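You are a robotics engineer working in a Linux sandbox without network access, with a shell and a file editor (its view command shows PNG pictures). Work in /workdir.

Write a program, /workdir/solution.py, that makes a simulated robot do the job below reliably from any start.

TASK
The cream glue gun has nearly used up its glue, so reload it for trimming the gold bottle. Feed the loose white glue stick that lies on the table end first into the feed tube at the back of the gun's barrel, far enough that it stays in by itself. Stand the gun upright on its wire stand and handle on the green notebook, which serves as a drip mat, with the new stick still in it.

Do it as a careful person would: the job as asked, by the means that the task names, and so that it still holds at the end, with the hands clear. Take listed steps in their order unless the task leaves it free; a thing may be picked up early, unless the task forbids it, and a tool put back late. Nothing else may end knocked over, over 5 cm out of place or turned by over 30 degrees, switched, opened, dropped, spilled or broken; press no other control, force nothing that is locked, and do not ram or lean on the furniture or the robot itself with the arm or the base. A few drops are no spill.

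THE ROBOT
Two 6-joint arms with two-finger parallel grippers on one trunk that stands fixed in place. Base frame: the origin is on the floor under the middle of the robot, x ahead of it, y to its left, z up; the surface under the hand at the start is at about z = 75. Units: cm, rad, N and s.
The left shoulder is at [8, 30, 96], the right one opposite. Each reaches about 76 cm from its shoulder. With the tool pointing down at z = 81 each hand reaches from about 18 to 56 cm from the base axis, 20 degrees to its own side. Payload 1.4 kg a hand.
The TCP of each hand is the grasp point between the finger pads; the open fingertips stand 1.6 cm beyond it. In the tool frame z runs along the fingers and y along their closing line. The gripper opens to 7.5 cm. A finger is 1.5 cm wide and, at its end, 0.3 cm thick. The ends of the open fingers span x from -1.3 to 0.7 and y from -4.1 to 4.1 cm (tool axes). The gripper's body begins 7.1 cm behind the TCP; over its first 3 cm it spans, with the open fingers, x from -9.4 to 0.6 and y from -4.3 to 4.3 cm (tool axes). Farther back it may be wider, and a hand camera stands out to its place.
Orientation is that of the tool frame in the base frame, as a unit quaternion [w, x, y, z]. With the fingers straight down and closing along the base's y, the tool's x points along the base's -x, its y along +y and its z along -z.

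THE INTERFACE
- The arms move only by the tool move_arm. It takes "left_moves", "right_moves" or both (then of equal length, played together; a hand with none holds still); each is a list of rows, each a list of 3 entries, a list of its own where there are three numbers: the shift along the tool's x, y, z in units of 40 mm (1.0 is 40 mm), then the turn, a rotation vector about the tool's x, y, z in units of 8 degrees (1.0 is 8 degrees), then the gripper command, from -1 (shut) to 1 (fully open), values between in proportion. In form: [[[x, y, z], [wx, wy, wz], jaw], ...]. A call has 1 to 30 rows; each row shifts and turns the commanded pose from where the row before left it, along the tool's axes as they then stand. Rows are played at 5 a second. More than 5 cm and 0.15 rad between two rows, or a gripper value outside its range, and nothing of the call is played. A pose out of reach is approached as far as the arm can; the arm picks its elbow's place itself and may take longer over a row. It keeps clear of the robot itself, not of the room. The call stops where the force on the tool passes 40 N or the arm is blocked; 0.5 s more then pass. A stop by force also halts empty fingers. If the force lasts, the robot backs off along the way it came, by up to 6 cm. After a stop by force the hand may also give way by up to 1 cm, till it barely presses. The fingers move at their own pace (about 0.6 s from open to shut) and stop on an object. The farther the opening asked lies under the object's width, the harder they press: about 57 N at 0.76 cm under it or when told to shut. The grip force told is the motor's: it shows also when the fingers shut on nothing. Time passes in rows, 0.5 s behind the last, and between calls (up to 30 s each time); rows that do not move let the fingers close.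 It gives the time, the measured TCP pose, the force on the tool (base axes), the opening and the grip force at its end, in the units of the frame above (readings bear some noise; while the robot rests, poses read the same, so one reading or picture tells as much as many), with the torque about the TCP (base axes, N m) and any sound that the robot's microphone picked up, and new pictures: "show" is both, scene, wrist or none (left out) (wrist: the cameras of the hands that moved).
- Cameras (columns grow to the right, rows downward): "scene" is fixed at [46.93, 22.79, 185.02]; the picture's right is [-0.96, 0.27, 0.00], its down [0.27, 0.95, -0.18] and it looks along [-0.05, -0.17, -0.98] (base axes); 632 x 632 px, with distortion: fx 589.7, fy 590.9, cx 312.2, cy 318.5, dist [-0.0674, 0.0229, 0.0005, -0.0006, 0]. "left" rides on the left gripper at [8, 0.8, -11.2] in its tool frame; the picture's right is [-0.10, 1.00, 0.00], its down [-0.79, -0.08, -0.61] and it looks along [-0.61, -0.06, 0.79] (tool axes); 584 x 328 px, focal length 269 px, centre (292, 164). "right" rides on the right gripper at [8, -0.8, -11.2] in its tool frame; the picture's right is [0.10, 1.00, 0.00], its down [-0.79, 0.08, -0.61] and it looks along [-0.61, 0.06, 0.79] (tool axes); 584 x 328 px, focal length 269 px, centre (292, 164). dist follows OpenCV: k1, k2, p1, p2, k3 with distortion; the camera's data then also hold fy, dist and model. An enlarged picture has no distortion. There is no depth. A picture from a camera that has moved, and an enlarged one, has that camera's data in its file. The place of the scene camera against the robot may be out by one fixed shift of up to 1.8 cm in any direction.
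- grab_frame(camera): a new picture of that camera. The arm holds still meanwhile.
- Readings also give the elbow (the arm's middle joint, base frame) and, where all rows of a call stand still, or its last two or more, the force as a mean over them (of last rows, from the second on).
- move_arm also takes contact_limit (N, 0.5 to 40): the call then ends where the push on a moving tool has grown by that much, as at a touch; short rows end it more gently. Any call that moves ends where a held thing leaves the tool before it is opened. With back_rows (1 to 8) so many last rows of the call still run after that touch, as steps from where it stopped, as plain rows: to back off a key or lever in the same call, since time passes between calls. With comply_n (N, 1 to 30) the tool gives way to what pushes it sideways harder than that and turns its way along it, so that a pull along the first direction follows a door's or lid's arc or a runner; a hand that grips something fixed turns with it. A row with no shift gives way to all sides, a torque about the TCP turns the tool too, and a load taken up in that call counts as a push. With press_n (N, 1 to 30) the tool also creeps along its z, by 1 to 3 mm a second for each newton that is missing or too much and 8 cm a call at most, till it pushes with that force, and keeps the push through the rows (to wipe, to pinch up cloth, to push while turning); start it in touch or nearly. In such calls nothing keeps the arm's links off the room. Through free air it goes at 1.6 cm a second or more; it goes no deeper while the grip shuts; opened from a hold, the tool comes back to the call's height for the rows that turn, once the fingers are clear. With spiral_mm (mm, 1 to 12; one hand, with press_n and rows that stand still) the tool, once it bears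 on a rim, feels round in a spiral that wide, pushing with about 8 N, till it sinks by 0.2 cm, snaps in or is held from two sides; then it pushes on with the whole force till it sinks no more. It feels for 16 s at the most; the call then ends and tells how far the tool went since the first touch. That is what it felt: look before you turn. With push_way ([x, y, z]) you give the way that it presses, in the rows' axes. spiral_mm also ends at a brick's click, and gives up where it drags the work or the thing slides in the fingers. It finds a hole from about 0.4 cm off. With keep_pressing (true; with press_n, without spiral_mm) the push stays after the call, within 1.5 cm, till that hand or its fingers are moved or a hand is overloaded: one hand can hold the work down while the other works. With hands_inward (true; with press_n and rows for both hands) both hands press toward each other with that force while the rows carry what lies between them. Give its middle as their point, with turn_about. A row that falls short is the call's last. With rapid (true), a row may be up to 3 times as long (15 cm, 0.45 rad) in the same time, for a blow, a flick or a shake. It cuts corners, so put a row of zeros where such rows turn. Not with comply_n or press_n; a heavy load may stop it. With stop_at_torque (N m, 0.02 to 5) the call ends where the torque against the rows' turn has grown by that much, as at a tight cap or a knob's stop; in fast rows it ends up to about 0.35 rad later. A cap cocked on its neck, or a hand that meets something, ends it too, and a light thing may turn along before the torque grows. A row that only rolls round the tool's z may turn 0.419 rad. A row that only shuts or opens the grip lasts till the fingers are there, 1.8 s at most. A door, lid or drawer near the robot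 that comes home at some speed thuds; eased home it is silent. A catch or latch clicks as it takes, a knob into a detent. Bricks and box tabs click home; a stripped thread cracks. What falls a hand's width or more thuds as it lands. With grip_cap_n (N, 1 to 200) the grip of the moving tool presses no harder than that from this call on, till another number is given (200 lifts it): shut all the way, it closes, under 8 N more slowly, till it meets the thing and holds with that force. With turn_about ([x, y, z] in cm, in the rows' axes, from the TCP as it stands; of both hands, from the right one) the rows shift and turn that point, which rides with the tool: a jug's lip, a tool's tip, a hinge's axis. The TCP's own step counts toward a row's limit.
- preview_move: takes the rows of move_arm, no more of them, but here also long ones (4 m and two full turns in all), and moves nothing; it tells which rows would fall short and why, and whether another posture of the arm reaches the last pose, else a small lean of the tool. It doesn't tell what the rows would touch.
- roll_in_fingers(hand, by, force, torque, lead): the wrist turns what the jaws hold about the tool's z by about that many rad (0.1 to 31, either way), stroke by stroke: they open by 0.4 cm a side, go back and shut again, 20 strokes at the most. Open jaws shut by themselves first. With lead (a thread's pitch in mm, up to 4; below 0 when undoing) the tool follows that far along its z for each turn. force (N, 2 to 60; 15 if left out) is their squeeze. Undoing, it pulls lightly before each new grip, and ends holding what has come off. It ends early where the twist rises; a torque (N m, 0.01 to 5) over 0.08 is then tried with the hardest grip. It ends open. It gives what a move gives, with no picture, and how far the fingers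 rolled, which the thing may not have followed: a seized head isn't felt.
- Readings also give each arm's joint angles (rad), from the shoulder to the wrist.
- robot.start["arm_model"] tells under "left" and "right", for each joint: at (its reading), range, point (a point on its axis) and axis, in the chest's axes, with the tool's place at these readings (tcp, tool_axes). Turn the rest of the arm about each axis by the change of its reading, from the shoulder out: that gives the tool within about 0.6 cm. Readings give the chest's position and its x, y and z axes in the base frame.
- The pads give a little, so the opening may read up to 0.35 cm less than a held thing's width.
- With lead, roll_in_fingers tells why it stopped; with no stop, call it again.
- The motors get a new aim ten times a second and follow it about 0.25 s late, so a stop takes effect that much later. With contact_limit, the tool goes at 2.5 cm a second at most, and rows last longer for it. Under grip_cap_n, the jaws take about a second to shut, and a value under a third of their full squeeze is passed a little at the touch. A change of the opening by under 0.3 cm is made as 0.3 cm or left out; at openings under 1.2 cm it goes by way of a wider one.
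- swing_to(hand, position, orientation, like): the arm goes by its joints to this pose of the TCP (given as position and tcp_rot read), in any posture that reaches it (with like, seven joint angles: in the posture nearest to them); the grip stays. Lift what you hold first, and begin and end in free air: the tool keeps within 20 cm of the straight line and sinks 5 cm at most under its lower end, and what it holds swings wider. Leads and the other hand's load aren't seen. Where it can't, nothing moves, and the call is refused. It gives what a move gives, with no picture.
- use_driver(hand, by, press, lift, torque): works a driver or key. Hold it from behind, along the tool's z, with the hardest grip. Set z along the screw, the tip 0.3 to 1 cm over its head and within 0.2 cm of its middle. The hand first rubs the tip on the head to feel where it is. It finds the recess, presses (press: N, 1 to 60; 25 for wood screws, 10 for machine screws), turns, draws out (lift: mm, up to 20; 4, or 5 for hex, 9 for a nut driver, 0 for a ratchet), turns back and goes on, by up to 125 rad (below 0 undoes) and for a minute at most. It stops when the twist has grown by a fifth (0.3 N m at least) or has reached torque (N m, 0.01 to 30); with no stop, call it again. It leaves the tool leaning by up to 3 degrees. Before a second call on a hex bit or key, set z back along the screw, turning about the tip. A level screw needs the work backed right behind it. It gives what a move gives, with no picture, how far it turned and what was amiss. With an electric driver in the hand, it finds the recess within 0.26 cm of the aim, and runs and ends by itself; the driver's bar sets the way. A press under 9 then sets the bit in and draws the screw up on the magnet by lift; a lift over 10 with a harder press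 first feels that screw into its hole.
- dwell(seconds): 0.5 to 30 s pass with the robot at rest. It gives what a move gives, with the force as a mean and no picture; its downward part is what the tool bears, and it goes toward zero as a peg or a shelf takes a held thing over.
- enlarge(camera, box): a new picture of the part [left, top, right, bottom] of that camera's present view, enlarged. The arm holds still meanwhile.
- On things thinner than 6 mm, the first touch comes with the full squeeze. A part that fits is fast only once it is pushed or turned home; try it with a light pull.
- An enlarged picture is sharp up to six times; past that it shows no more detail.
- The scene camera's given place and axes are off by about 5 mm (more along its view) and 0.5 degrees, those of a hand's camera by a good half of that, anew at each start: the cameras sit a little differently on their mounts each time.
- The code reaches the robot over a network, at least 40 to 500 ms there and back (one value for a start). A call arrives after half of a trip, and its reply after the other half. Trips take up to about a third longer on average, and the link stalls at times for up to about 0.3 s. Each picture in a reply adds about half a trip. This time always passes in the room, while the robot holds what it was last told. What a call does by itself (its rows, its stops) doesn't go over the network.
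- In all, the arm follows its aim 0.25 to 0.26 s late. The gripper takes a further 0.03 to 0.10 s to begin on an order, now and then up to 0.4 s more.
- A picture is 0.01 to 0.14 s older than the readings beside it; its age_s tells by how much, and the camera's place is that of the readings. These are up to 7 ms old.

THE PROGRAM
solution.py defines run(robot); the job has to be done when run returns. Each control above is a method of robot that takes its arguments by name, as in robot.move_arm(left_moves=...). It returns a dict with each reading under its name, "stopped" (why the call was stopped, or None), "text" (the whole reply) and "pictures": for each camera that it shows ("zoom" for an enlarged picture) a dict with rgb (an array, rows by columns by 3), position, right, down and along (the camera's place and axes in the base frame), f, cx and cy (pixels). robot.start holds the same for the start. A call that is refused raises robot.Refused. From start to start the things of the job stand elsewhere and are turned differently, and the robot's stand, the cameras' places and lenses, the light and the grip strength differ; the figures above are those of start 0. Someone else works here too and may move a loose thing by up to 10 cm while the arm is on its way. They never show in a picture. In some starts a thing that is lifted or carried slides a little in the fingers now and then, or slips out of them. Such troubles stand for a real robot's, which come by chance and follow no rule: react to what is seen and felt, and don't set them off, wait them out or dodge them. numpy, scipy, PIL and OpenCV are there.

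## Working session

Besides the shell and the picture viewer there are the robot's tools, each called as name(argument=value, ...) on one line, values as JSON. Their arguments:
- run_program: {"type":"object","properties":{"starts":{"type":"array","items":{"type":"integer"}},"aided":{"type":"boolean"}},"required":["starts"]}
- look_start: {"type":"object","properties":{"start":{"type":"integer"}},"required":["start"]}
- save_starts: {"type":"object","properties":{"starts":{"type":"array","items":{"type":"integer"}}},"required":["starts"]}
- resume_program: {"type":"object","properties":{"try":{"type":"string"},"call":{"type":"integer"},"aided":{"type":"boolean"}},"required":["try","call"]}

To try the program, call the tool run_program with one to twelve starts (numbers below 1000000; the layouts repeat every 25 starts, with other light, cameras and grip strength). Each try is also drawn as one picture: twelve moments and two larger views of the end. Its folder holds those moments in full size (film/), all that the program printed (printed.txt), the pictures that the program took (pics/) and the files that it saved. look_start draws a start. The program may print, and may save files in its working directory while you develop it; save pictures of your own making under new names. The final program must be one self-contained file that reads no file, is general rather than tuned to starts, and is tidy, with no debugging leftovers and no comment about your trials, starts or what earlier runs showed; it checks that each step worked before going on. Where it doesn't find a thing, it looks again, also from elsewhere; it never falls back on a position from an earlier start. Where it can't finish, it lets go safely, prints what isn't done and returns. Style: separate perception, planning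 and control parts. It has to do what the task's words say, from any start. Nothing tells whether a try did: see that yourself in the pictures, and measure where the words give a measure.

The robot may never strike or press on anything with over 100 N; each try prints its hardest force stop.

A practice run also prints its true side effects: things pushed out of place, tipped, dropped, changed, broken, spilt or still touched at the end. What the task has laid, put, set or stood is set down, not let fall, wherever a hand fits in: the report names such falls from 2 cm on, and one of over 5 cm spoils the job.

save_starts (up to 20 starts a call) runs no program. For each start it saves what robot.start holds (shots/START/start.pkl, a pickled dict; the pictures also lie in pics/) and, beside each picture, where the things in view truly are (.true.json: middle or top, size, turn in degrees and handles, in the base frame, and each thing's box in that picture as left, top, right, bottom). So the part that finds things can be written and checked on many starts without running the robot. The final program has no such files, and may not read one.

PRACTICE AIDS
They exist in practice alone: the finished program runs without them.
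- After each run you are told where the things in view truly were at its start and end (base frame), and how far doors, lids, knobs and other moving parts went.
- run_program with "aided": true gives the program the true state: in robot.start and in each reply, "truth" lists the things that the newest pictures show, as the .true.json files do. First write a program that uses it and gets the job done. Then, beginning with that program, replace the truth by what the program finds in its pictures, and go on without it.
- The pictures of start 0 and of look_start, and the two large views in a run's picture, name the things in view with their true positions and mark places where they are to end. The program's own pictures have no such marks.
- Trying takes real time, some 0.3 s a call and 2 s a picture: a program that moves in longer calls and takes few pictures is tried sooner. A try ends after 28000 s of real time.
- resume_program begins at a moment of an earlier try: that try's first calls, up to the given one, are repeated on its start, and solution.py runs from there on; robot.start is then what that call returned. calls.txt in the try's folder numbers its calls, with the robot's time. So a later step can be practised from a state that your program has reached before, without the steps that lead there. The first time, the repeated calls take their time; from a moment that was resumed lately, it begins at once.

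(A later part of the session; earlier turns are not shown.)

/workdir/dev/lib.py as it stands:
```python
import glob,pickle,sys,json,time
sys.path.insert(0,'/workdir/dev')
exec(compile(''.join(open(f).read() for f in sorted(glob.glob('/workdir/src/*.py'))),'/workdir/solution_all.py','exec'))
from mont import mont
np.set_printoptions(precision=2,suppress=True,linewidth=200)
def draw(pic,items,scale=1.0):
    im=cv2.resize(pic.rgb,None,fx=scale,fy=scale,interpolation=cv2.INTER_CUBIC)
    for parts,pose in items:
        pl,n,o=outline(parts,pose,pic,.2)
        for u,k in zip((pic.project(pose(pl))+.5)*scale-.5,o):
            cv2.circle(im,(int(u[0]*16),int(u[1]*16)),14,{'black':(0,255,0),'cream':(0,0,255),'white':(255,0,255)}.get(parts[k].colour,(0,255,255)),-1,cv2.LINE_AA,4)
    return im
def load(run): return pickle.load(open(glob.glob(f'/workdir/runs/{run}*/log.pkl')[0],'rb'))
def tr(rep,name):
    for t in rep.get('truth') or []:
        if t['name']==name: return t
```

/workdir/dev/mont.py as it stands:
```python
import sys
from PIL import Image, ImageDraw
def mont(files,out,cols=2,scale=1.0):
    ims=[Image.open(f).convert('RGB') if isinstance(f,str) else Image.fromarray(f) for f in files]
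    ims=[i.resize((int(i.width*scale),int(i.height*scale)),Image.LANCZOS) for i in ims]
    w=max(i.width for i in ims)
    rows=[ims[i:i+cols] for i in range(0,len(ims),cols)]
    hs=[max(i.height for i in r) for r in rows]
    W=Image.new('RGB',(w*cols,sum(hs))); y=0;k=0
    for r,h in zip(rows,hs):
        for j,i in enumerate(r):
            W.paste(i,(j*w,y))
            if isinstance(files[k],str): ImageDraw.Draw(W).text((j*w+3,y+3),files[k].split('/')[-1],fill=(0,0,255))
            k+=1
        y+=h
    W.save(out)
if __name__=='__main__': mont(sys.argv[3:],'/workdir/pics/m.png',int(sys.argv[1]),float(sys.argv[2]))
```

run_program(starts=[1,2,4,6,7,8], aided=true)

```text
start 1: the program ran to its end; ended at 64 s after 61 calls; force stops 0; side effects: stick is still touched; picture: runs/007_start1/film.png
truly, at the start (base frame, cm): glue stick middle [45.0, -27.0, 75.5], turned 0.0 degrees; glue gun feed tube top [52.0, -6.2, 84.9], turned 0.0 degrees; glue gun middle [52.0, -7.3, 81.4], turned -90.0 degrees; notebook middle [55.2, 37.8, 75.6], turned -155.0 degrees; heat switch middle [50.3, -9.5, 82.0], slid to 0.0 (shut 0.0, open 0.6); wooden gift tag middle [59.5, -39.0, 75.1], turned -78.0 degrees; glue gun trigger middle [52.0, -8.4, 79.4], slid to -0.0 (shut 0.0, open 1.4); red satin ribbon middle [65.0, -26.6, 75.2], its own corners [[53.4, -25.2, 75.0], [53.7, -28.9, 75.0], [76.4, -27.5, 75.7], [76.4, -24.2, 75.1]], 100% lying open; gold rhinestone strip middle [66.4, -20.9, 75.1], its own corners [[55.1, -21.8, 75.1], [55.3, -23.2, 75.1], [77.9, -20.7, 75.1], [77.7, -19.2, 75.1]], 100% lying open; box lid middle [62.5, -51.0, 80.2], turned -84.0 degrees; gift box middle [62.5, -51.0, 77.6], turned -84.0 degrees; wire stand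 middle [52.0, -0.8, 76.0], turned to -0.0 degrees (shut 0.0, open 62.0); gold rosette middle [72.5, -31.0, 75.4], turned -80.0 degrees; silver rhinestone strip middle [65.2, 8.0, 75.1], its own corners [[54.6, 11.7, 75.1], [54.2, 10.2, 75.1], [76.1, 5.1, 75.1], [76.5, 6.6, 75.1]], 100% lying open; silver rosette middle [75.0, -35.5, 75.4], turned -60.0 degrees; paint dish middle [72.0, 52.0, 76.7], turned -90.0 degrees
truly, at the end (base frame, cm): glue stick middle [46.1, -23.8, 93.0], turned 44.0 degrees; glue gun feed tube top [52.0, -6.2, 84.9], turned 0.0 degrees; glue gun middle [52.0, -7.3, 81.4], turned -90.0 degrees; notebook middle [55.2, 37.8, 75.6], turned -155.0 degrees; wire stand middle [52.0, -0.8, 76.0], turned to -0.0 degrees (shut 0.0, open 62.0); silver rhinestone strip middle [65.2, 8.0, 75.1], its own corners [[54.6, 11.7, 75.1], [54.2, 10.2, 75.1], [76.1, 5.1, 75.1], [76.5, 6.6, 75.1]], 100% lying open; red satin ribbon middle [65.0, -26.6, 75.2], its own corners [[53.4, -25.2, 75.0], [53.7, -28.9, 75.0], [76.4, -27.5, 75.7], [76.4, -24.2, 75.1]], 100% lying open; wooden gift tag middle [59.5, -39.0, 75.1], turned -78.0 degrees; gold rhinestone strip middle [66.4, -20.9, 75.1], its own corners [[55.1, -21.8, 75.1], [55.3, -23.2, 75.1], [77.9, -20.7, 75.1], [77.7, -19.2, 75.1]], 100% lying open; gold bottle middle [79.8, 17.8, 78.2], turned -90.0 degrees; gold rosette middle [72.5, -31.0, 75.4], turned -80.0 degrees; box lid middle [62.5, -51.0, 80.2], turned -84.0 degrees; gift box middle [62.5, -51.0, 77.6], turned -84.0 degrees; silver rosette middle [75.0, -35.5, 75.4], turned -60.0 degrees
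truly, parts that move: heat switch slides from 0 (shut) to 6 (open) mm: 0 at the start, 0 to 0 on the way, 0 at the end; glue gun trigger slides from 0 (shut) to 14 (open) mm: -0 at the start, -0 to -0 on the way, -0 at the end; wire stand turns from 0 (shut) to 62 (open) degrees: -0 at the start, -0 to -0 on the way, -0 at the end

start 2: the program ran to its end; ended at 46 s after 62 calls; force stops 0; side effects: stick is still touched; picture: runs/007_start2/film.png
truly, at the start (base frame, cm): glue stick middle [45.0, -27.0, 75.5], turned 0.0 degrees; glue gun feed tube top [52.0, -6.2, 84.9], turned 0.0 degrees; glue gun middle [52.0, -7.3, 81.4], turned -90.0 degrees; notebook middle [45.8, 27.0, 75.6], turned 114.0 degrees; heat switch middle [50.3, -9.5, 82.0], slid to 0.0 (shut 0.0, open 0.6); wooden gift tag middle [59.5, -39.0, 75.1], turned -78.0 degrees; glue gun trigger middle [52.0, -8.4, 79.4], slid to -0.0 (shut 0.0, open 1.4); red satin ribbon middle [65.0, -26.6, 75.2], its own corners [[53.4, -25.2, 75.0], [53.7, -28.9, 75.0], [76.4, -27.5, 75.7], [76.4, -24.2, 75.1]], 100% lying open; gold rhinestone strip middle [66.4, -20.9, 75.1], its own corners [[55.1, -21.8, 75.1], [55.3, -23.2, 75.1], [77.9, -20.7, 75.1], [77.7, -19.2, 75.1]], 100% lying open; box lid middle [62.5, -51.0, 80.2], turned -84.0 degrees; gift box middle [62.5, -51.0, 77.6], turned -84.0 degrees; wire stand middle [52.0, -0.8, 76.0], turned to -0.0 degrees (shut 0.0, open 62.0); gold rosette middle [72.5, -31.0, 75.4], turned -80.0 degrees; silver rhinestone strip middle [65.2, 8.0, 75.1], its own corners [[54.6, 11.7, 75.1], [54.2, 10.2, 75.1], [76.1, 5.1, 75.1], [76.5, 6.6, 75.1]], 100% lying open; silver rosette middle [75.0, -35.5, 75.4], turned -60.0 degrees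; paint dish middle [72.0, 52.0, 76.7], turned -90.0 degrees
truly, at the end (base frame, cm): glue stick middle [46.4, -24.4, 92.9], turned 19.0 degrees; glue gun feed tube top [52.0, -6.2, 84.9], turned 0.0 degrees; glue gun middle [52.0, -7.3, 81.4], turned -90.0 degrees; notebook middle [45.8, 27.0, 75.6], turned 114.0 degrees; wire stand middle [52.0, -0.8, 76.0], turned to -0.0 degrees (shut 0.0, open 62.0); glue gun trigger middle [52.0, -8.4, 79.4], slid to -0.0 (shut 0.0, open 1.4); silver rhinestone strip middle [65.2, 8.0, 75.1], its own corners [[54.6, 11.7, 75.1], [54.2, 10.2, 75.1], [76.1, 5.1, 75.1], [76.5, 6.6, 75.1]], 100% lying open; red satin ribbon middle [65.0, -26.6, 75.2], its own corners [[53.4, -25.2, 75.0], [53.7, -28.9, 75.0], [76.4, -27.5, 75.7], [76.4, -24.2, 75.1]], 100% lying open; wooden gift tag middle [59.5, -39.0, 75.1], turned -78.0 degrees; gold rhinestone strip middle [66.4, -20.9, 75.1], its own corners [[55.1, -21.8, 75.1], [55.3, -23.2, 75.1], [77.9, -20.7, 75.1], [77.7, -19.2, 75.1]], 100% lying open; gold bottle middle [79.8, 17.8, 78.2], turned -90.0 degrees; gold rosette middle [72.5, -31.0, 75.4], turned -80.0 degrees; box lid middle [62.5, -51.0, 80.2], turned -84.0 degrees; gift box middle [62.5, -51.0, 77.6], turned -84.0 degrees; silver rosette middle [75.0, -35.5, 75.4], turned -60.0 degrees
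truly, parts that move: heat switch slides from 0 (shut) to 6 (open) mm: 0 at the start, 0 to 0 on the way, 0 at the end; glue gun trigger slides from 0 (shut) to 14 (open) mm: -0 at the start, -0 to -0 on the way, -0 at the end; wire stand turns from 0 (shut) to 62 (open) degrees: -0 at the start, -0 to -0 on the way, -0 at the end

start 4: the program ran to its end; ended at 52 s after 63 calls; force stops 0; side effects: stick is still touched; picture: runs/007_start4/film.png
truly, at the start (base frame, cm): glue stick middle [55.0, -27.0, 75.5], turned 0.0 degrees; glue gun feed tube top [62.0, -6.2, 84.9], turned 0.0 degrees; glue gun middle [62.0, -7.3, 81.4], turned -90.0 degrees; notebook middle [65.1, 27.7, 75.6], turned -46.0 degrees; heat switch middle [60.3, -9.5, 82.0], slid to 0.0 (shut 0.0, open 0.6); glue gun trigger middle [62.0, -8.4, 79.4], slid to -0.0 (shut 0.0, open 1.4); wooden gift tag middle [69.5, -39.0, 75.1], turned -78.0 degrees; red satin ribbon middle [75.0, -26.6, 75.2], its own corners [[63.4, -25.2, 75.0], [63.7, -28.9, 75.0], [86.4, -27.5, 75.7], [86.4, -24.2, 75.1]], 100% lying open; wire stand middle [62.0, -0.8, 76.0], turned to -0.0 degrees (shut 0.0, open 62.0); box lid middle [72.5, -51.0, 80.2], turned -84.0 degrees; gold rhinestone strip middle [76.4, -20.9, 75.1], its own corners [[65.1, -21.8, 75.1], [65.3, -23.2, 75.1], [87.9, -20.7, 75.1], [87.7, -19.2, 75.1]], 100% lying open; gift box middle [72.5, -51.0, 77.6], turned -84.0 degrees; silver rhinestone strip middle [75.2, 8.0, 75.1], its own corners [[64.6, 11.7, 75.1], [64.2, 10.2, 75.1], [86.1, 5.1, 75.1], [86.5, 6.6, 75.1]], 100% lying open; gold rosette middle [82.5, -31.0, 75.4], turned -80.0 degrees
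truly, at the end (base frame, cm): glue stick middle [56.0, -24.0, 92.7], turned 36.0 degrees; glue gun feed tube top [62.0, -6.2, 84.9], turned 0.0 degrees; glue gun middle [62.0, -7.3, 81.4], turned -90.0 degrees; notebook middle [65.1, 27.7, 75.6], turned -46.0 degrees; wire stand middle [62.0, -0.8, 76.0], turned to -0.0 degrees (shut 0.0, open 62.0); glue gun trigger middle [62.0, -8.4, 79.4], slid to -0.0 (shut 0.0, open 1.4); heat switch middle [60.3, -9.5, 82.0], slid to 0.0 (shut 0.0, open 0.6); silver rhinestone strip middle [75.2, 8.0, 75.1], its own corners [[64.6, 11.7, 75.1], [64.2, 10.2, 75.1], [86.1, 5.1, 75.1], [86.5, 6.6, 75.1]], 100% lying open; red satin ribbon middle [75.0, -26.6, 75.2], its own corners [[63.4, -25.2, 75.0], [63.7, -28.9, 75.0], [86.4, -27.5, 75.7], [86.4, -24.2, 75.1]], 100% lying open; wooden gift tag middle [69.5, -39.0, 75.1], turned -78.0 degrees; gold rhinestone strip middle [76.4, -20.9, 75.1], its own corners [[65.1, -21.8, 75.1], [65.3, -23.2, 75.1], [87.9, -20.7, 75.1], [87.7, -19.2, 75.1]], 100% lying open; gold bottle middle [89.8, 17.8, 78.2], turned -90.0 degrees; gold rosette middle [82.5, -31.0, 75.4], turned -80.0 degrees; box lid middle [72.5, -51.0, 80.2], turned -84.0 degrees; gift box middle [72.5, -51.0, 77.6], turned -84.0 degrees; silver rosette middle [85.0, -35.5, 75.4], turned -60.0 degrees
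truly, parts that move: heat switch slides from 0 (shut) to 6 (open) mm: 0 at the start, 0 to 0 on the way, 0 at the end; glue gun trigger slides from 0 (shut) to 14 (open) mm: -0 at the start, -0 to -0 on the way, -0 at the end; wire stand turns from 0 (shut) to 62 (open) degrees: -0 at the start, -0 to -0 on the way, -0 at the end

start 6: the program ran to its end; ended at 43 s after 62 calls; force stops 0; side effects: stick is still touched; picture: runs/007_start6/film.png
truly, at the start (base frame, cm): glue stick middle [55.0, -27.0, 75.5], turned 0.0 degrees; glue gun feed tube top [62.0, -6.2, 84.9], turned 0.0 degrees; glue gun middle [62.0, -7.3, 81.4], turned -90.0 degrees; notebook middle [60.3, 31.1, 75.6], turned 91.0 degrees; heat switch middle [60.3, -9.5, 82.0], slid to 0.0 (shut 0.0, open 0.6); glue gun trigger middle [62.0, -8.4, 79.4], slid to -0.0 (shut 0.0, open 1.4); wooden gift tag middle [69.5, -39.0, 75.1], turned -78.0 degrees; red satin ribbon middle [75.0, -26.6, 75.2], its own corners [[63.4, -25.2, 75.0], [63.7, -28.9, 75.0], [86.4, -27.5, 75.7], [86.4, -24.2, 75.1]], 100% lying open; wire stand middle [62.0, -0.8, 76.0], turned to -0.0 degrees (shut 0.0, open 62.0); box lid middle [72.5, -51.0, 80.2], turned -84.0 degrees; gold rhinestone strip middle [76.4, -20.9, 75.1], its own corners [[65.1, -21.8, 75.1], [65.3, -23.2, 75.1], [87.9, -20.7, 75.1], [87.7, -19.2, 75.1]], 100% lying open; gift box middle [72.5, -51.0, 77.6], turned -84.0 degrees; silver rhinestone strip middle [75.2, 8.0, 75.1], its own corners [[64.6, 11.7, 75.1], [64.2, 10.2, 75.1], [86.1, 5.1, 75.1], [86.5, 6.6, 75.1]], 100% lying open; gold rosette middle [82.5, -31.0, 75.4], turned -80.0 degrees
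truly, at the end (base frame, cm): glue stick middle [56.4, -24.0, 92.7], turned 15.0 degrees; glue gun feed tube top [62.0, -6.2, 84.9], turned 0.0 degrees; glue gun middle [62.0, -7.3, 81.4], turned -90.0 degrees; notebook middle [60.3, 31.1, 75.6], turned 91.0 degrees; wire stand middle [62.0, -0.8, 76.0], turned to -0.0 degrees (shut 0.0, open 62.0); heat switch middle [60.3, -9.5, 82.0], slid to 0.0 (shut 0.0, open 0.6); glue gun trigger middle [62.0, -8.4, 79.4], slid to -0.0 (shut 0.0, open 1.4); silver rhinestone strip middle [75.2, 8.0, 75.1], its own corners [[64.6, 11.7, 75.1], [64.2, 10.2, 75.1], [86.1, 5.1, 75.1], [86.5, 6.6, 75.1]], 100% lying open; red satin ribbon middle [75.0, -26.6, 75.2], its own corners [[63.4, -25.2, 75.0], [63.7, -28.9, 75.0], [86.4, -27.5, 75.7], [86.4, -24.2, 75.1]], 100% lying open; wooden gift tag middle [69.5, -39.0, 75.1], turned -78.0 degrees; gold rhinestone strip middle [76.4, -20.9, 75.1], its own corners [[65.1, -21.8, 75.1], [65.3, -23.2, 75.1], [87.9, -20.7, 75.1], [87.7, -19.2, 75.1]], 100% lying open; gold bottle middle [89.8, 17.8, 78.2], turned -90.0 degrees; gold rosette middle [82.5, -31.0, 75.4], turned -80.0 degrees; box lid middle [72.5, -51.0, 80.2], turned -84.0 degrees; gift box middle [72.5, -51.0, 77.6], turned -84.0 degrees; silver rosette middle [85.0, -35.5, 75.4], turned -60.0 degrees
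truly, parts that move: heat switch slides from 0 (shut) to 6 (open) mm: 0 at the start, 0 to 0 on the way, 0 at the end; glue gun trigger slides from 0 (shut) to 14 (open) mm: -0 at the start, -0 to -0 on the way, -0 at the end; wire stand turns from 0 (shut) to 62 (open) degrees: -0 at the start, -0 to -0 on the way, -0 at the end

start 7: the program ran to its end; ended at 51 s after 62 calls; force stops 0; side effects: stick is still touched; picture: runs/007_start7/film.png
truly, at the start (base frame, cm): glue stick middle [50.0, -27.0, 75.5], turned 0.0 degrees; glue gun feed tube top [57.0, -6.2, 84.9], turned 0.0 degrees; glue gun middle [57.0, -7.3, 81.4], turned -90.0 degrees; notebook middle [47.5, 31.4, 75.6], turned -48.0 degrees; glue gun trigger middle [57.0, -8.4, 79.4], slid to -0.0 (shut 0.0, open 1.4); wooden gift tag middle [64.5, -39.0, 75.1], turned -78.0 degrees; red satin ribbon middle [70.0, -26.6, 75.2], its own corners [[58.4, -25.2, 75.0], [58.7, -28.9, 75.0], [81.4, -27.5, 75.7], [81.4, -24.2, 75.1]], 100% lying open; gold rhinestone strip middle [71.4, -20.9, 75.1], its own corners [[60.1, -21.8, 75.1], [60.3, -23.2, 75.1], [82.9, -20.7, 75.1], [82.7, -19.2, 75.1]], 100% lying open; box lid middle [67.5, -51.0, 80.2], turned -84.0 degrees; wire stand middle [57.0, -0.8, 76.0], turned to -0.0 degrees (shut 0.0, open 62.0); gift box middle [67.5, -51.0, 77.6], turned -84.0 degrees; silver rhinestone strip middle [70.2, 8.0, 75.1], its own corners [[59.6, 11.7, 75.1], [59.2, 10.2, 75.1], [81.1, 5.1, 75.1], [81.5, 6.6, 75.1]], 100% lying open; gold rosette middle [77.5, -31.0, 75.4], turned -80.0 degrees; silver rosette middle [80.0, -35.5, 75.4], turned -60.0 degrees; glue stick cup middle [66.5, -63.5, 78.0], turned -90.0 degrees
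truly, at the end (base frame, cm): glue stick middle [51.2, -23.8, 93.4], turned 39.0 degrees; glue gun feed tube top [57.0, -6.2, 84.9], turned 0.0 degrees; glue gun middle [57.0, -7.3, 81.4], turned -90.0 degrees; notebook middle [47.5, 31.4, 75.6], turned -48.0 degrees; wire stand middle [57.0, -0.8, 76.0], turned to -0.0 degrees (shut 0.0, open 62.0); glue gun trigger middle [57.0, -8.4, 79.4], slid to -0.0 (shut 0.0, open 1.4); silver rhinestone strip middle [70.2, 8.0, 75.1], its own corners [[59.6, 11.7, 75.1], [59.2, 10.2, 75.1], [81.1, 5.1, 75.1], [81.5, 6.6, 75.1]], 100% lying open; red satin ribbon middle [70.0, -26.6, 75.2], its own corners [[58.4, -25.2, 75.0], [58.7, -28.9, 75.0], [81.4, -27.5, 75.7], [81.4, -24.2, 75.1]], 100% lying open; wooden gift tag middle [64.5, -39.0, 75.1], turned -78.0 degrees; gold rhinestone strip middle [71.4, -20.9, 75.1], its own corners [[60.1, -21.8, 75.1], [60.3, -23.2, 75.1], [82.9, -20.7, 75.1], [82.7, -19.2, 75.1]], 100% lying open; gold bottle middle [84.8, 17.8, 78.2], turned -90.0 degrees; gold rosette middle [77.5, -31.0, 75.4], turned -80.0 degrees; box lid middle [67.5, -51.0, 80.2], turned -84.0 degrees; gift box middle [67.5, -51.0, 77.6], turned -84.0 degrees; silver rosette middle [80.0, -35.5, 75.4], turned -60.0 degrees
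truly, parts that move: glue gun trigger slides from 0 (shut) to 14 (open) mm: -0 at the start, -0 to -0 on the way, -0 at the end; wire stand turns from 0 (shut) to 62 (open) degrees: -0 at the start, -0 to -0 on the way, -0 at the end

start 8: the program ran to its end; ended at 48 s after 65 calls; force stops 0; side effects: stick is still touched; picture: runs/007_start8/film.png
truly, at the start (base frame, cm): glue stick middle [50.0, -27.0, 75.5], turned 0.0 degrees; glue gun feed tube top [57.0, -6.2, 84.9], turned 0.0 degrees; glue gun middle [57.0, -7.3, 81.4], turned -90.0 degrees; notebook middle [56.6, 24.5, 75.6], turned -7.0 degrees; glue gun trigger middle [57.0, -8.4, 79.4], slid to -0.0 (shut 0.0, open 1.4); wooden gift tag middle [64.5, -39.0, 75.1], turned -78.0 degrees; red satin ribbon middle [70.0, -26.6, 75.2], its own corners [[58.4, -25.2, 75.0], [58.7, -28.9, 75.0], [81.4, -27.5, 75.7], [81.4, -24.2, 75.1]], 100% lying open; gold rhinestone strip middle [71.4, -20.9, 75.1], its own corners [[60.1, -21.8, 75.1], [60.3, -23.2, 75.1], [82.9, -20.7, 75.1], [82.7, -19.2, 75.1]], 100% lying open; box lid middle [67.5, -51.0, 80.2], turned -84.0 degrees; wire stand middle [57.0, -0.8, 76.0], turned to -0.0 degrees (shut 0.0, open 62.0); gift box middle [67.5, -51.0, 77.6], turned -84.0 degrees; silver rhinestone strip middle [70.2, 8.0, 75.1], its own corners [[59.6, 11.7, 75.1], [59.2, 10.2, 75.1], [81.1, 5.1, 75.1], [81.5, 6.6, 75.1]], 100% lying open; gold rosette middle [77.5, -31.0, 75.4], turned -80.0 degrees; silver rosette middle [80.0, -35.5, 75.4], turned -60.0 degrees; glue stick cup middle [66.5, -63.5, 78.0], turned -90.0 degrees
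truly, at the end (base frame, cm): glue stick middle [51.3, -24.3, 92.7], turned 41.0 degrees; glue gun feed tube top [57.0, -6.2, 84.9], turned 0.0 degrees; glue gun middle [57.0, -7.3, 81.4], turned -90.0 degrees; notebook middle [56.6, 24.5, 75.6], turned -7.0 degrees; wire stand middle [57.0, -0.8, 76.0], turned to -0.0 degrees (shut 0.0, open 62.0); glue gun trigger middle [57.0, -8.4, 79.4], slid to -0.0 (shut 0.0, open 1.4); silver rhinestone strip middle [70.2, 8.0, 75.1], its own corners [[59.6, 11.7, 75.1], [59.2, 10.2, 75.1], [81.1, 5.1, 75.1], [81.5, 6.6, 75.1]], 100% lying open; red satin ribbon middle [70.0, -26.6, 75.2], its own corners [[58.4, -25.2, 75.0], [58.7, -28.9, 75.0], [81.4, -27.5, 75.7], [81.4, -24.2, 75.1]], 100% lying open; wooden gift tag middle [64.5, -39.0, 75.1], turned -78.0 degrees; gold rhinestone strip middle [71.4, -20.9, 75.1], its own corners [[60.1, -21.8, 75.1], [60.3, -23.2, 75.1], [82.9, -20.7, 75.1], [82.7, -19.2, 75.1]], 100% lying open; gold bottle middle [84.8, 17.8, 78.2], turned -90.0 degrees; gold rosette middle [77.5, -31.0, 75.4], turned -80.0 degrees; box lid middle [67.5, -51.0, 80.2], turned -84.0 degrees; gift box middle [67.5, -51.0, 77.6], turned -84.0 degrees; silver rosette middle [80.0, -35.5, 75.4], turned -60.0 degrees
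truly, parts that move: glue gun trigger slides from 0 (shut) to 14 (open) mm: -0 at the start, -0 to -0 on the way, -0 at the end; wire stand turns from 0 (shut) to 62 (open) degrees: -0 at the start, -0 to -0 on the way, -0 at the end
```

```bash
cd /workdir/dev; for s in 1 2 4 6 7 8; do echo "== $s"; grep -v "glue gun" ../runs/007_start$s/log.txt | sed -E "s/\{'name': 'glue stick', 'centre': (\[[^]]*\]).*'tilt': ([0-9]*).*\}/S\1 t\2/; s/^\[[0-9]*\] //" | tr '\n' ';'; echo; done; cat > t8.py <<'EOF'
from lib import *
ims=[]
for s in(2,6,7):
    D=dict(load(f'007_start{s}'))
    ims+=[D[t]['pictures']['zoom']['rgb'] for t in('r_wide1.2','r_near0.6','l_pre7')]+[cv2.resize(D['s_near0.6']['pictures']['zoom']['rgb'][116:516,116:516],(328,328))]
mont(ims,'/workdir/pics/m.png',4,.8)
EOF
python3 t8.py
```

```text
== 1
S[45.0, -27.0, 75.5] t90;down [0.07 0.09 0.49];gap 0.99 [0.31 0.02 0.35];S[44.5, -26.8, 80.7] t90 0.99;stick [ 52.4 -17.3  89.9] 0.99 [-0.56 -1.04  1.82];left 0.1;stick [ 52.  -16.1  90.8] 0.99 [-0.51 -1.12  1.9 ];left 0.21;stick [ 52.  -14.9  90.2] 0.96 [-0.68 -1.16  1.93];left 0.03;
== 2
S[45.0, -27.0, 75.5] t90;down [0.12 0.14 0.64];gap 0.99 [0.2  0.06 0.5 ];S[44.9, -27.0, 80.5] t90 0.99;stick [ 52.4 -16.7  91. ] 0.99 [-0.38 -0.01  1.38];left 0.24;stick [ 51.9 -16.1  90.7] 0.99 [-0.3   0.07  1.32];left 0.08;stick [ 52.  -14.9  90.1] 0.99 [-0.28  0.01  1.39];left 0.27;
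== 4
S[55.0, -27.0, 75.5] t90;down [0.14 0.1  0.73];gap 0.98 [0.41 0.04 0.7 ];S[54.7, -26.9, 80.1] t90 0.98;stick [ 62.7 -17.1  89.8] 0.98 [-0.52 -1.01  2.2 ];left 0.09;stick [ 62.  -15.9  90.7] 0.98 [-0.38 -1.08  2.22];left 0.13;stick [ 62.  -15.1  90.1] 0.98 [-0.41 -1.06  2.23];left 0.04;
== 6
S[55.0, -27.0, 75.5] t90;down [0.14 0.09 0.72];gap 0.98 [0.33 0.04 0.63];S[54.9, -26.9, 80.1] t90 0.98;stick [ 62.8 -16.9  90.1] 0.98 [-0.35 -0.71  2.17];left 0.12;stick [ 61.9 -16.   90.7] 0.98 [-0.3  -0.77  2.17];left 0.05;stick [ 62.  -15.2  90.2] 0.98 [-0.52 -0.85  2.15];left 0.11;
== 7
S[50.0, -27.0, 75.5] t90;down [ 0.05  0.01 -0.16];gap 0.99 [ 0.02  0.06 -0.27];S[50.0, -26.9, 81.0] t89 0.99;stick [ 57.1 -16.8  91. ] 0.99 [-0.24 -0.18  1.21];left 0.05;stick [ 57.  -16.   90.9] 0.99 [-0.19 -0.1   1.16];left 0.07;stick [ 57.  -15.   90.1] 0.99 [-0.16 -0.16  1.2 ];left 0.14;
== 8
S[50.0, -27.0, 75.5] t90;down [-0.03  0.06  0.71];gap 1.0 [-0.06  0.04  0.54];S[49.7, -27.0, 80.3] t90 0.96;stick [ 57.2 -16.5  90.9] 1.0 [-0.09 -0.15  1.39];left 0.24;stick [ 56.9 -16.   90.7] 1.0 [-0.13 -0.2   1.43];left 0.12;stick [ 57.  -15.2  90.2] 1.0 [-0.28 -0.18  1.33];left 0.08;
```

View /workdir/pics/m.png

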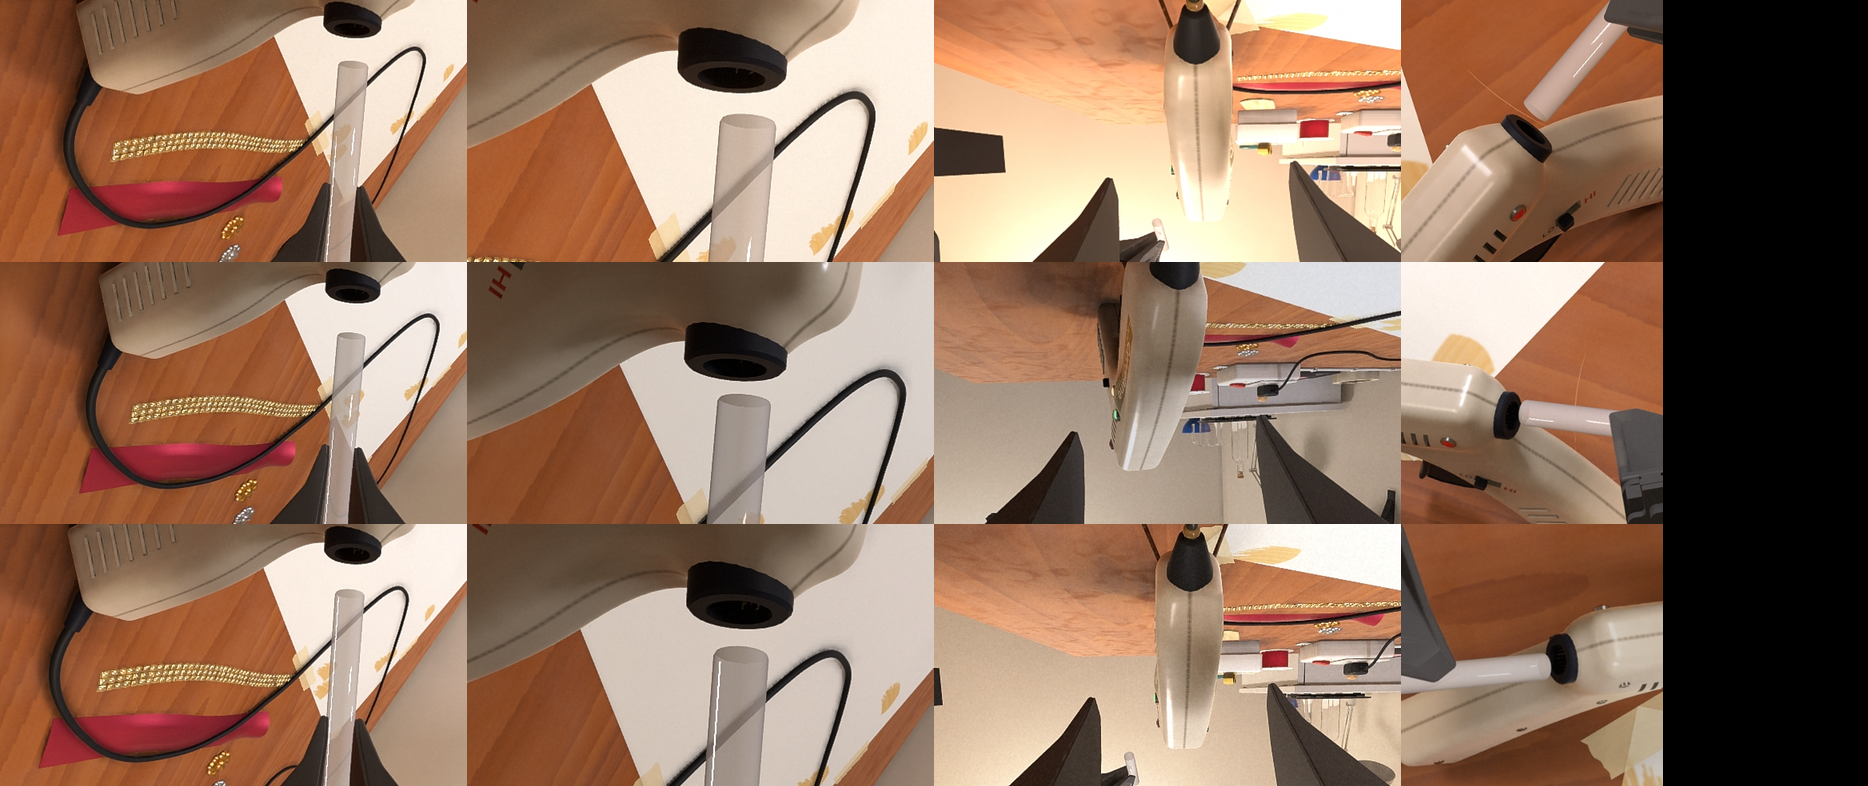

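```bash
cd /workdir && ls . src dev runs && cat src/a_geometry.py src/b_shapes.py
```

```text
.:
dev
pics
runs
shots
solution.py
src
start0

dev:
base.py
e1.py
e2.py
e3.py
e4.py
e5.py
e6.py
kin.py
lib.py
mk.sh
mont.py
spy.py
t1.py
t2.py
t3.py
t4.py
t5.py
t6.py
t7.py
t8.py

runs:
002_start0
003_start0
004_start0
005_start2
006_start0
006_start6
007_start1
007_start2
007_start4
007_start6
007_start7
007_start8

src:
a_geometry.py
b_shapes.py
c_track.py
e_arm.py
g_control.py
"""Reload the glue gun and stand it on the notebook.

The right hand picks up the loose stick and feeds it into the gun under the eyes of two
cameras. The left hand then lifts the gun, cord and all, and stands it on the notebook.
Units are cm, rad and N. Parts: geometry, shapes, perception, planning, control, the job.
"""
from dataclasses import dataclass

import cv2
import numpy as np
from scipy import ndimage
from scipy.spatial import ConvexHull
from scipy.spatial.transform import Rotation

TABLE_Z = 75.0
DEG = np.pi / 180
EX, EY, EZ = np.eye(3)


# ======================================================================================
# Geometry
# ======================================================================================

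def unit(v):
    v = np.asarray(v, float)
    return v / np.linalg.norm(v, axis=-1, keepdims=True)


def turn(vector):
    """The rotation matrix of a rotation vector."""
    return cv2.Rodrigues(np.asarray(vector, float))[0]


def turn_vector(matrix):
    return Rotation.from_matrix(matrix).as_rotvec()


def turn_between(a, b):
    """The smallest rotation vector that takes direction a to direction b."""
    axis = np.cross(a, b)
    size = np.linalg.norm(axis)
    return axis / size * np.arctan2(size, a @ b) if size > 1e-9 else np.zeros(3)


def axes_from(z, x):
    """Right-handed axes with this z, and with x as near to the given one as can be."""
    z = unit(z)
    x = unit(x - z * (z @ x))
    return np.column_stack([x, np.cross(z, x), z])


def wrapped(angle, period=2 * np.pi):
    return (angle + period / 2) % period - period / 2


class Pose:
    """A place p and axes R (as columns)."""

    def __init__(self, p, R=np.eye(3)):
        self.p = np.array(p, float)
        self.R = np.array(R, float)

    @classmethod
    def level(cls, x, y, z, yaw):
        return cls([x, y, z], turn(EZ * yaw))

    def __call__(self, points):
        return np.asarray(points, float) @ self.R.T + self.p

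    def __matmul__(self, other):
        return Pose(self(other.p), self.R @ other.R)

    def inverse(self):
        return Pose(-self.R.T @ self.p, self.R.T)

    def shifted(self, shift):
        return Pose(self.p + shift, self.R)

    def turned(self, vector, about=None):
        about = self.p if about is None else about
        rotation = turn(vector)
        return Pose(about + rotation @ (self.p - about), rotation @ self.R)

    def toward(self, other, share):
        return Pose(self.p + share * (other.p - self.p),
                    turn(share * turn_vector(other.R @ self.R.T)) @ self.R)

    def distance(self, other):
        return np.linalg.norm(self.p - other.p)

    def angle(self, other):
        return np.linalg.norm(turn_vector(other.R @ self.R.T))

    @property
    def yaw(self):
        """How far the y axis is turned about the vertical."""
        return np.arctan2(-self.R[0, 1], self.R[1, 1])

    @property
    def tilt(self):
        return np.arccos(np.clip(self.R[2, 2], -1, 1))


# ======================================================================================
# Shapes of the things of the job
# ======================================================================================

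class Part:
    """A convex piece of a thing, all of one colour."""

    def __init__(self, colour, points):
        hull = ConvexHull(np.vstack(points))
        self.colour = colour
        self.points = hull.points[hull.vertices]
        self.faces = np.unique(hull.equations.round(4), axis=0)

    def hides(self, eye, points, grown=0.0):
        """For each point, whether this part lies on the way from the eye to it."""
        normals, offsets = self.faces[:, :3], self.faces[:, 3] - grown
        height = normals @ eye + offsets
        slope = (points - eye) @ normals.T
        crossing = -height / np.where(np.abs(slope) < 1e-9, 1e-9, slope)
        enters = np.where(slope < -1e-9, crossing, 0.0).max(axis=1)
        leaves = np.where(slope >= -1e-9, crossing, 1.0).min(axis=1)
        return enters < np.minimum(leaves, 1.0)

    def clearance(self, points):
        """A lower bound on the distance of the nearest of these points."""
        return (points @ self.faces[:, :3].T + self.faces[:, 3]).max(axis=1).min()


def ring(centre, axis, radius, count=32):
    angles = np.arange(count) * 2 * np.pi / count
    return centre + radius * (np.outer(np.cos(angles), EX)
                              + np.outer(np.sin(angles), np.cross(EX, unit(axis))))


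def rib(top_y, top_z, low_y, low_z, half_width, squareness=0.55):
    """A rounded cross-section of the gun's housing between two points of its profile."""
    angles = np.arange(24) * np.pi / 12
    across, up = (np.sign(v) * np.abs(v) ** squareness for v in (np.cos(angles), np.sin(angles)))
    top, low = np.array([0, top_y, top_z]), np.array([0, low_y, low_z])
    return (top + low) / 2 + np.outer(across, EX * half_width) + np.outer(up, (top - low) / 2)


# The gun's own axes, as it stands: y toward the nozzle, z up, the origin under the tube's mouth.
MOUTH = np.array([0.0, 0.0, 11.96])
BORE = np.array([0.0, np.cos(31 * DEG), -np.sin(31 * DEG)])
BORE_DEPTH = 4.0
NOZZLE = MOUTH + 16.6 * BORE
FEET = np.array([[-2.7, 8.75, 0], [2.7, 8.75, 0], [-1.0, -5.6, 0], [1.0, -5.6, 0]])
BARREL_RIBS = [(0.9, 12.7, 0.15, 10.9, 1.1), (2.3, 12.9, 0.3, 9.7, 1.55), (5.0, 11.6, 2.7, 7.7, 1.75), (8.0, 9.9, 5.7, 6.2, 1.75), (11.0, 7.7, 8.7, 3.9, 1.55), (12.3, 6.1, 10.5, 3.15, 1.25), (12.75, 5.4, 11.7, 3.65, 0.9)]
HANDLE_RIBS = [(-8.0, 2.2, -5.8, -0.05, 1.15), (-7.7, 3.1, -5.1, 0.1, 1.35), (-4.5, 6.1, -2.0, 3.3, 1.35), (1.5, 10.7, 3.3, 7.7, 1.35)]
COLLAR_RINGS = [(0.0, 1.0), (0.45, 1.05)]
NOZZLE_RINGS = [(14.5, 0.8), (15.9, 0.3)]


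def gun_parts():
    return [
        Part("black", [ring(MOUTH + s * BORE, BORE, r) for s, r in COLLAR_RINGS]),
        Part("cream", [rib(*r) for r in BARREL_RIBS]),
        Part("cream", [rib(*r) for r in HANDLE_RIBS]),
        Part("black", [ring(MOUTH + s * BORE, BORE, r) for s, r in NOZZLE_RINGS]),
        Part("black", [ring([0, -7.4, 1.3], [0, 1, 0.2], 0.45), ring([0, -9.45, 0.85], [0, 1, 0.2], 0.35)]),
        Part("black", [[(x, y, z) for y, z in ((-1.2, 3.9), (0, 2.8), (1.5, 2.2), (2.7, 2.15), (3.2, 6.6), (1.5, 6.2))]
                       for x in (-0.6, 0.6)]),
        Part("black", [[(x, 8.75 + y, 0.12 + z) for y in (-0.1, 0.1) for z in (-0.1, 0.1)] for x in (-2.5, 2.5)]),
    ]


GUN = gun_parts()

# The stick's own axes: y along it, toward the end that goes in first.
STICK_HALF, STICK_RADIUS = 5.0, 0.55
STICK_TIP = EY * STICK_HALF
STICK = [Part("white", [ring(end * STICK_TIP, EY, STICK_RADIUS) for end in (-1, 1)])]

# The notebook's own axes: y along it, the origin in the middle of its cover.
BOOK_HALF = np.array([7.5, 10.5])
BOOK_HEIGHT = 1.3
```

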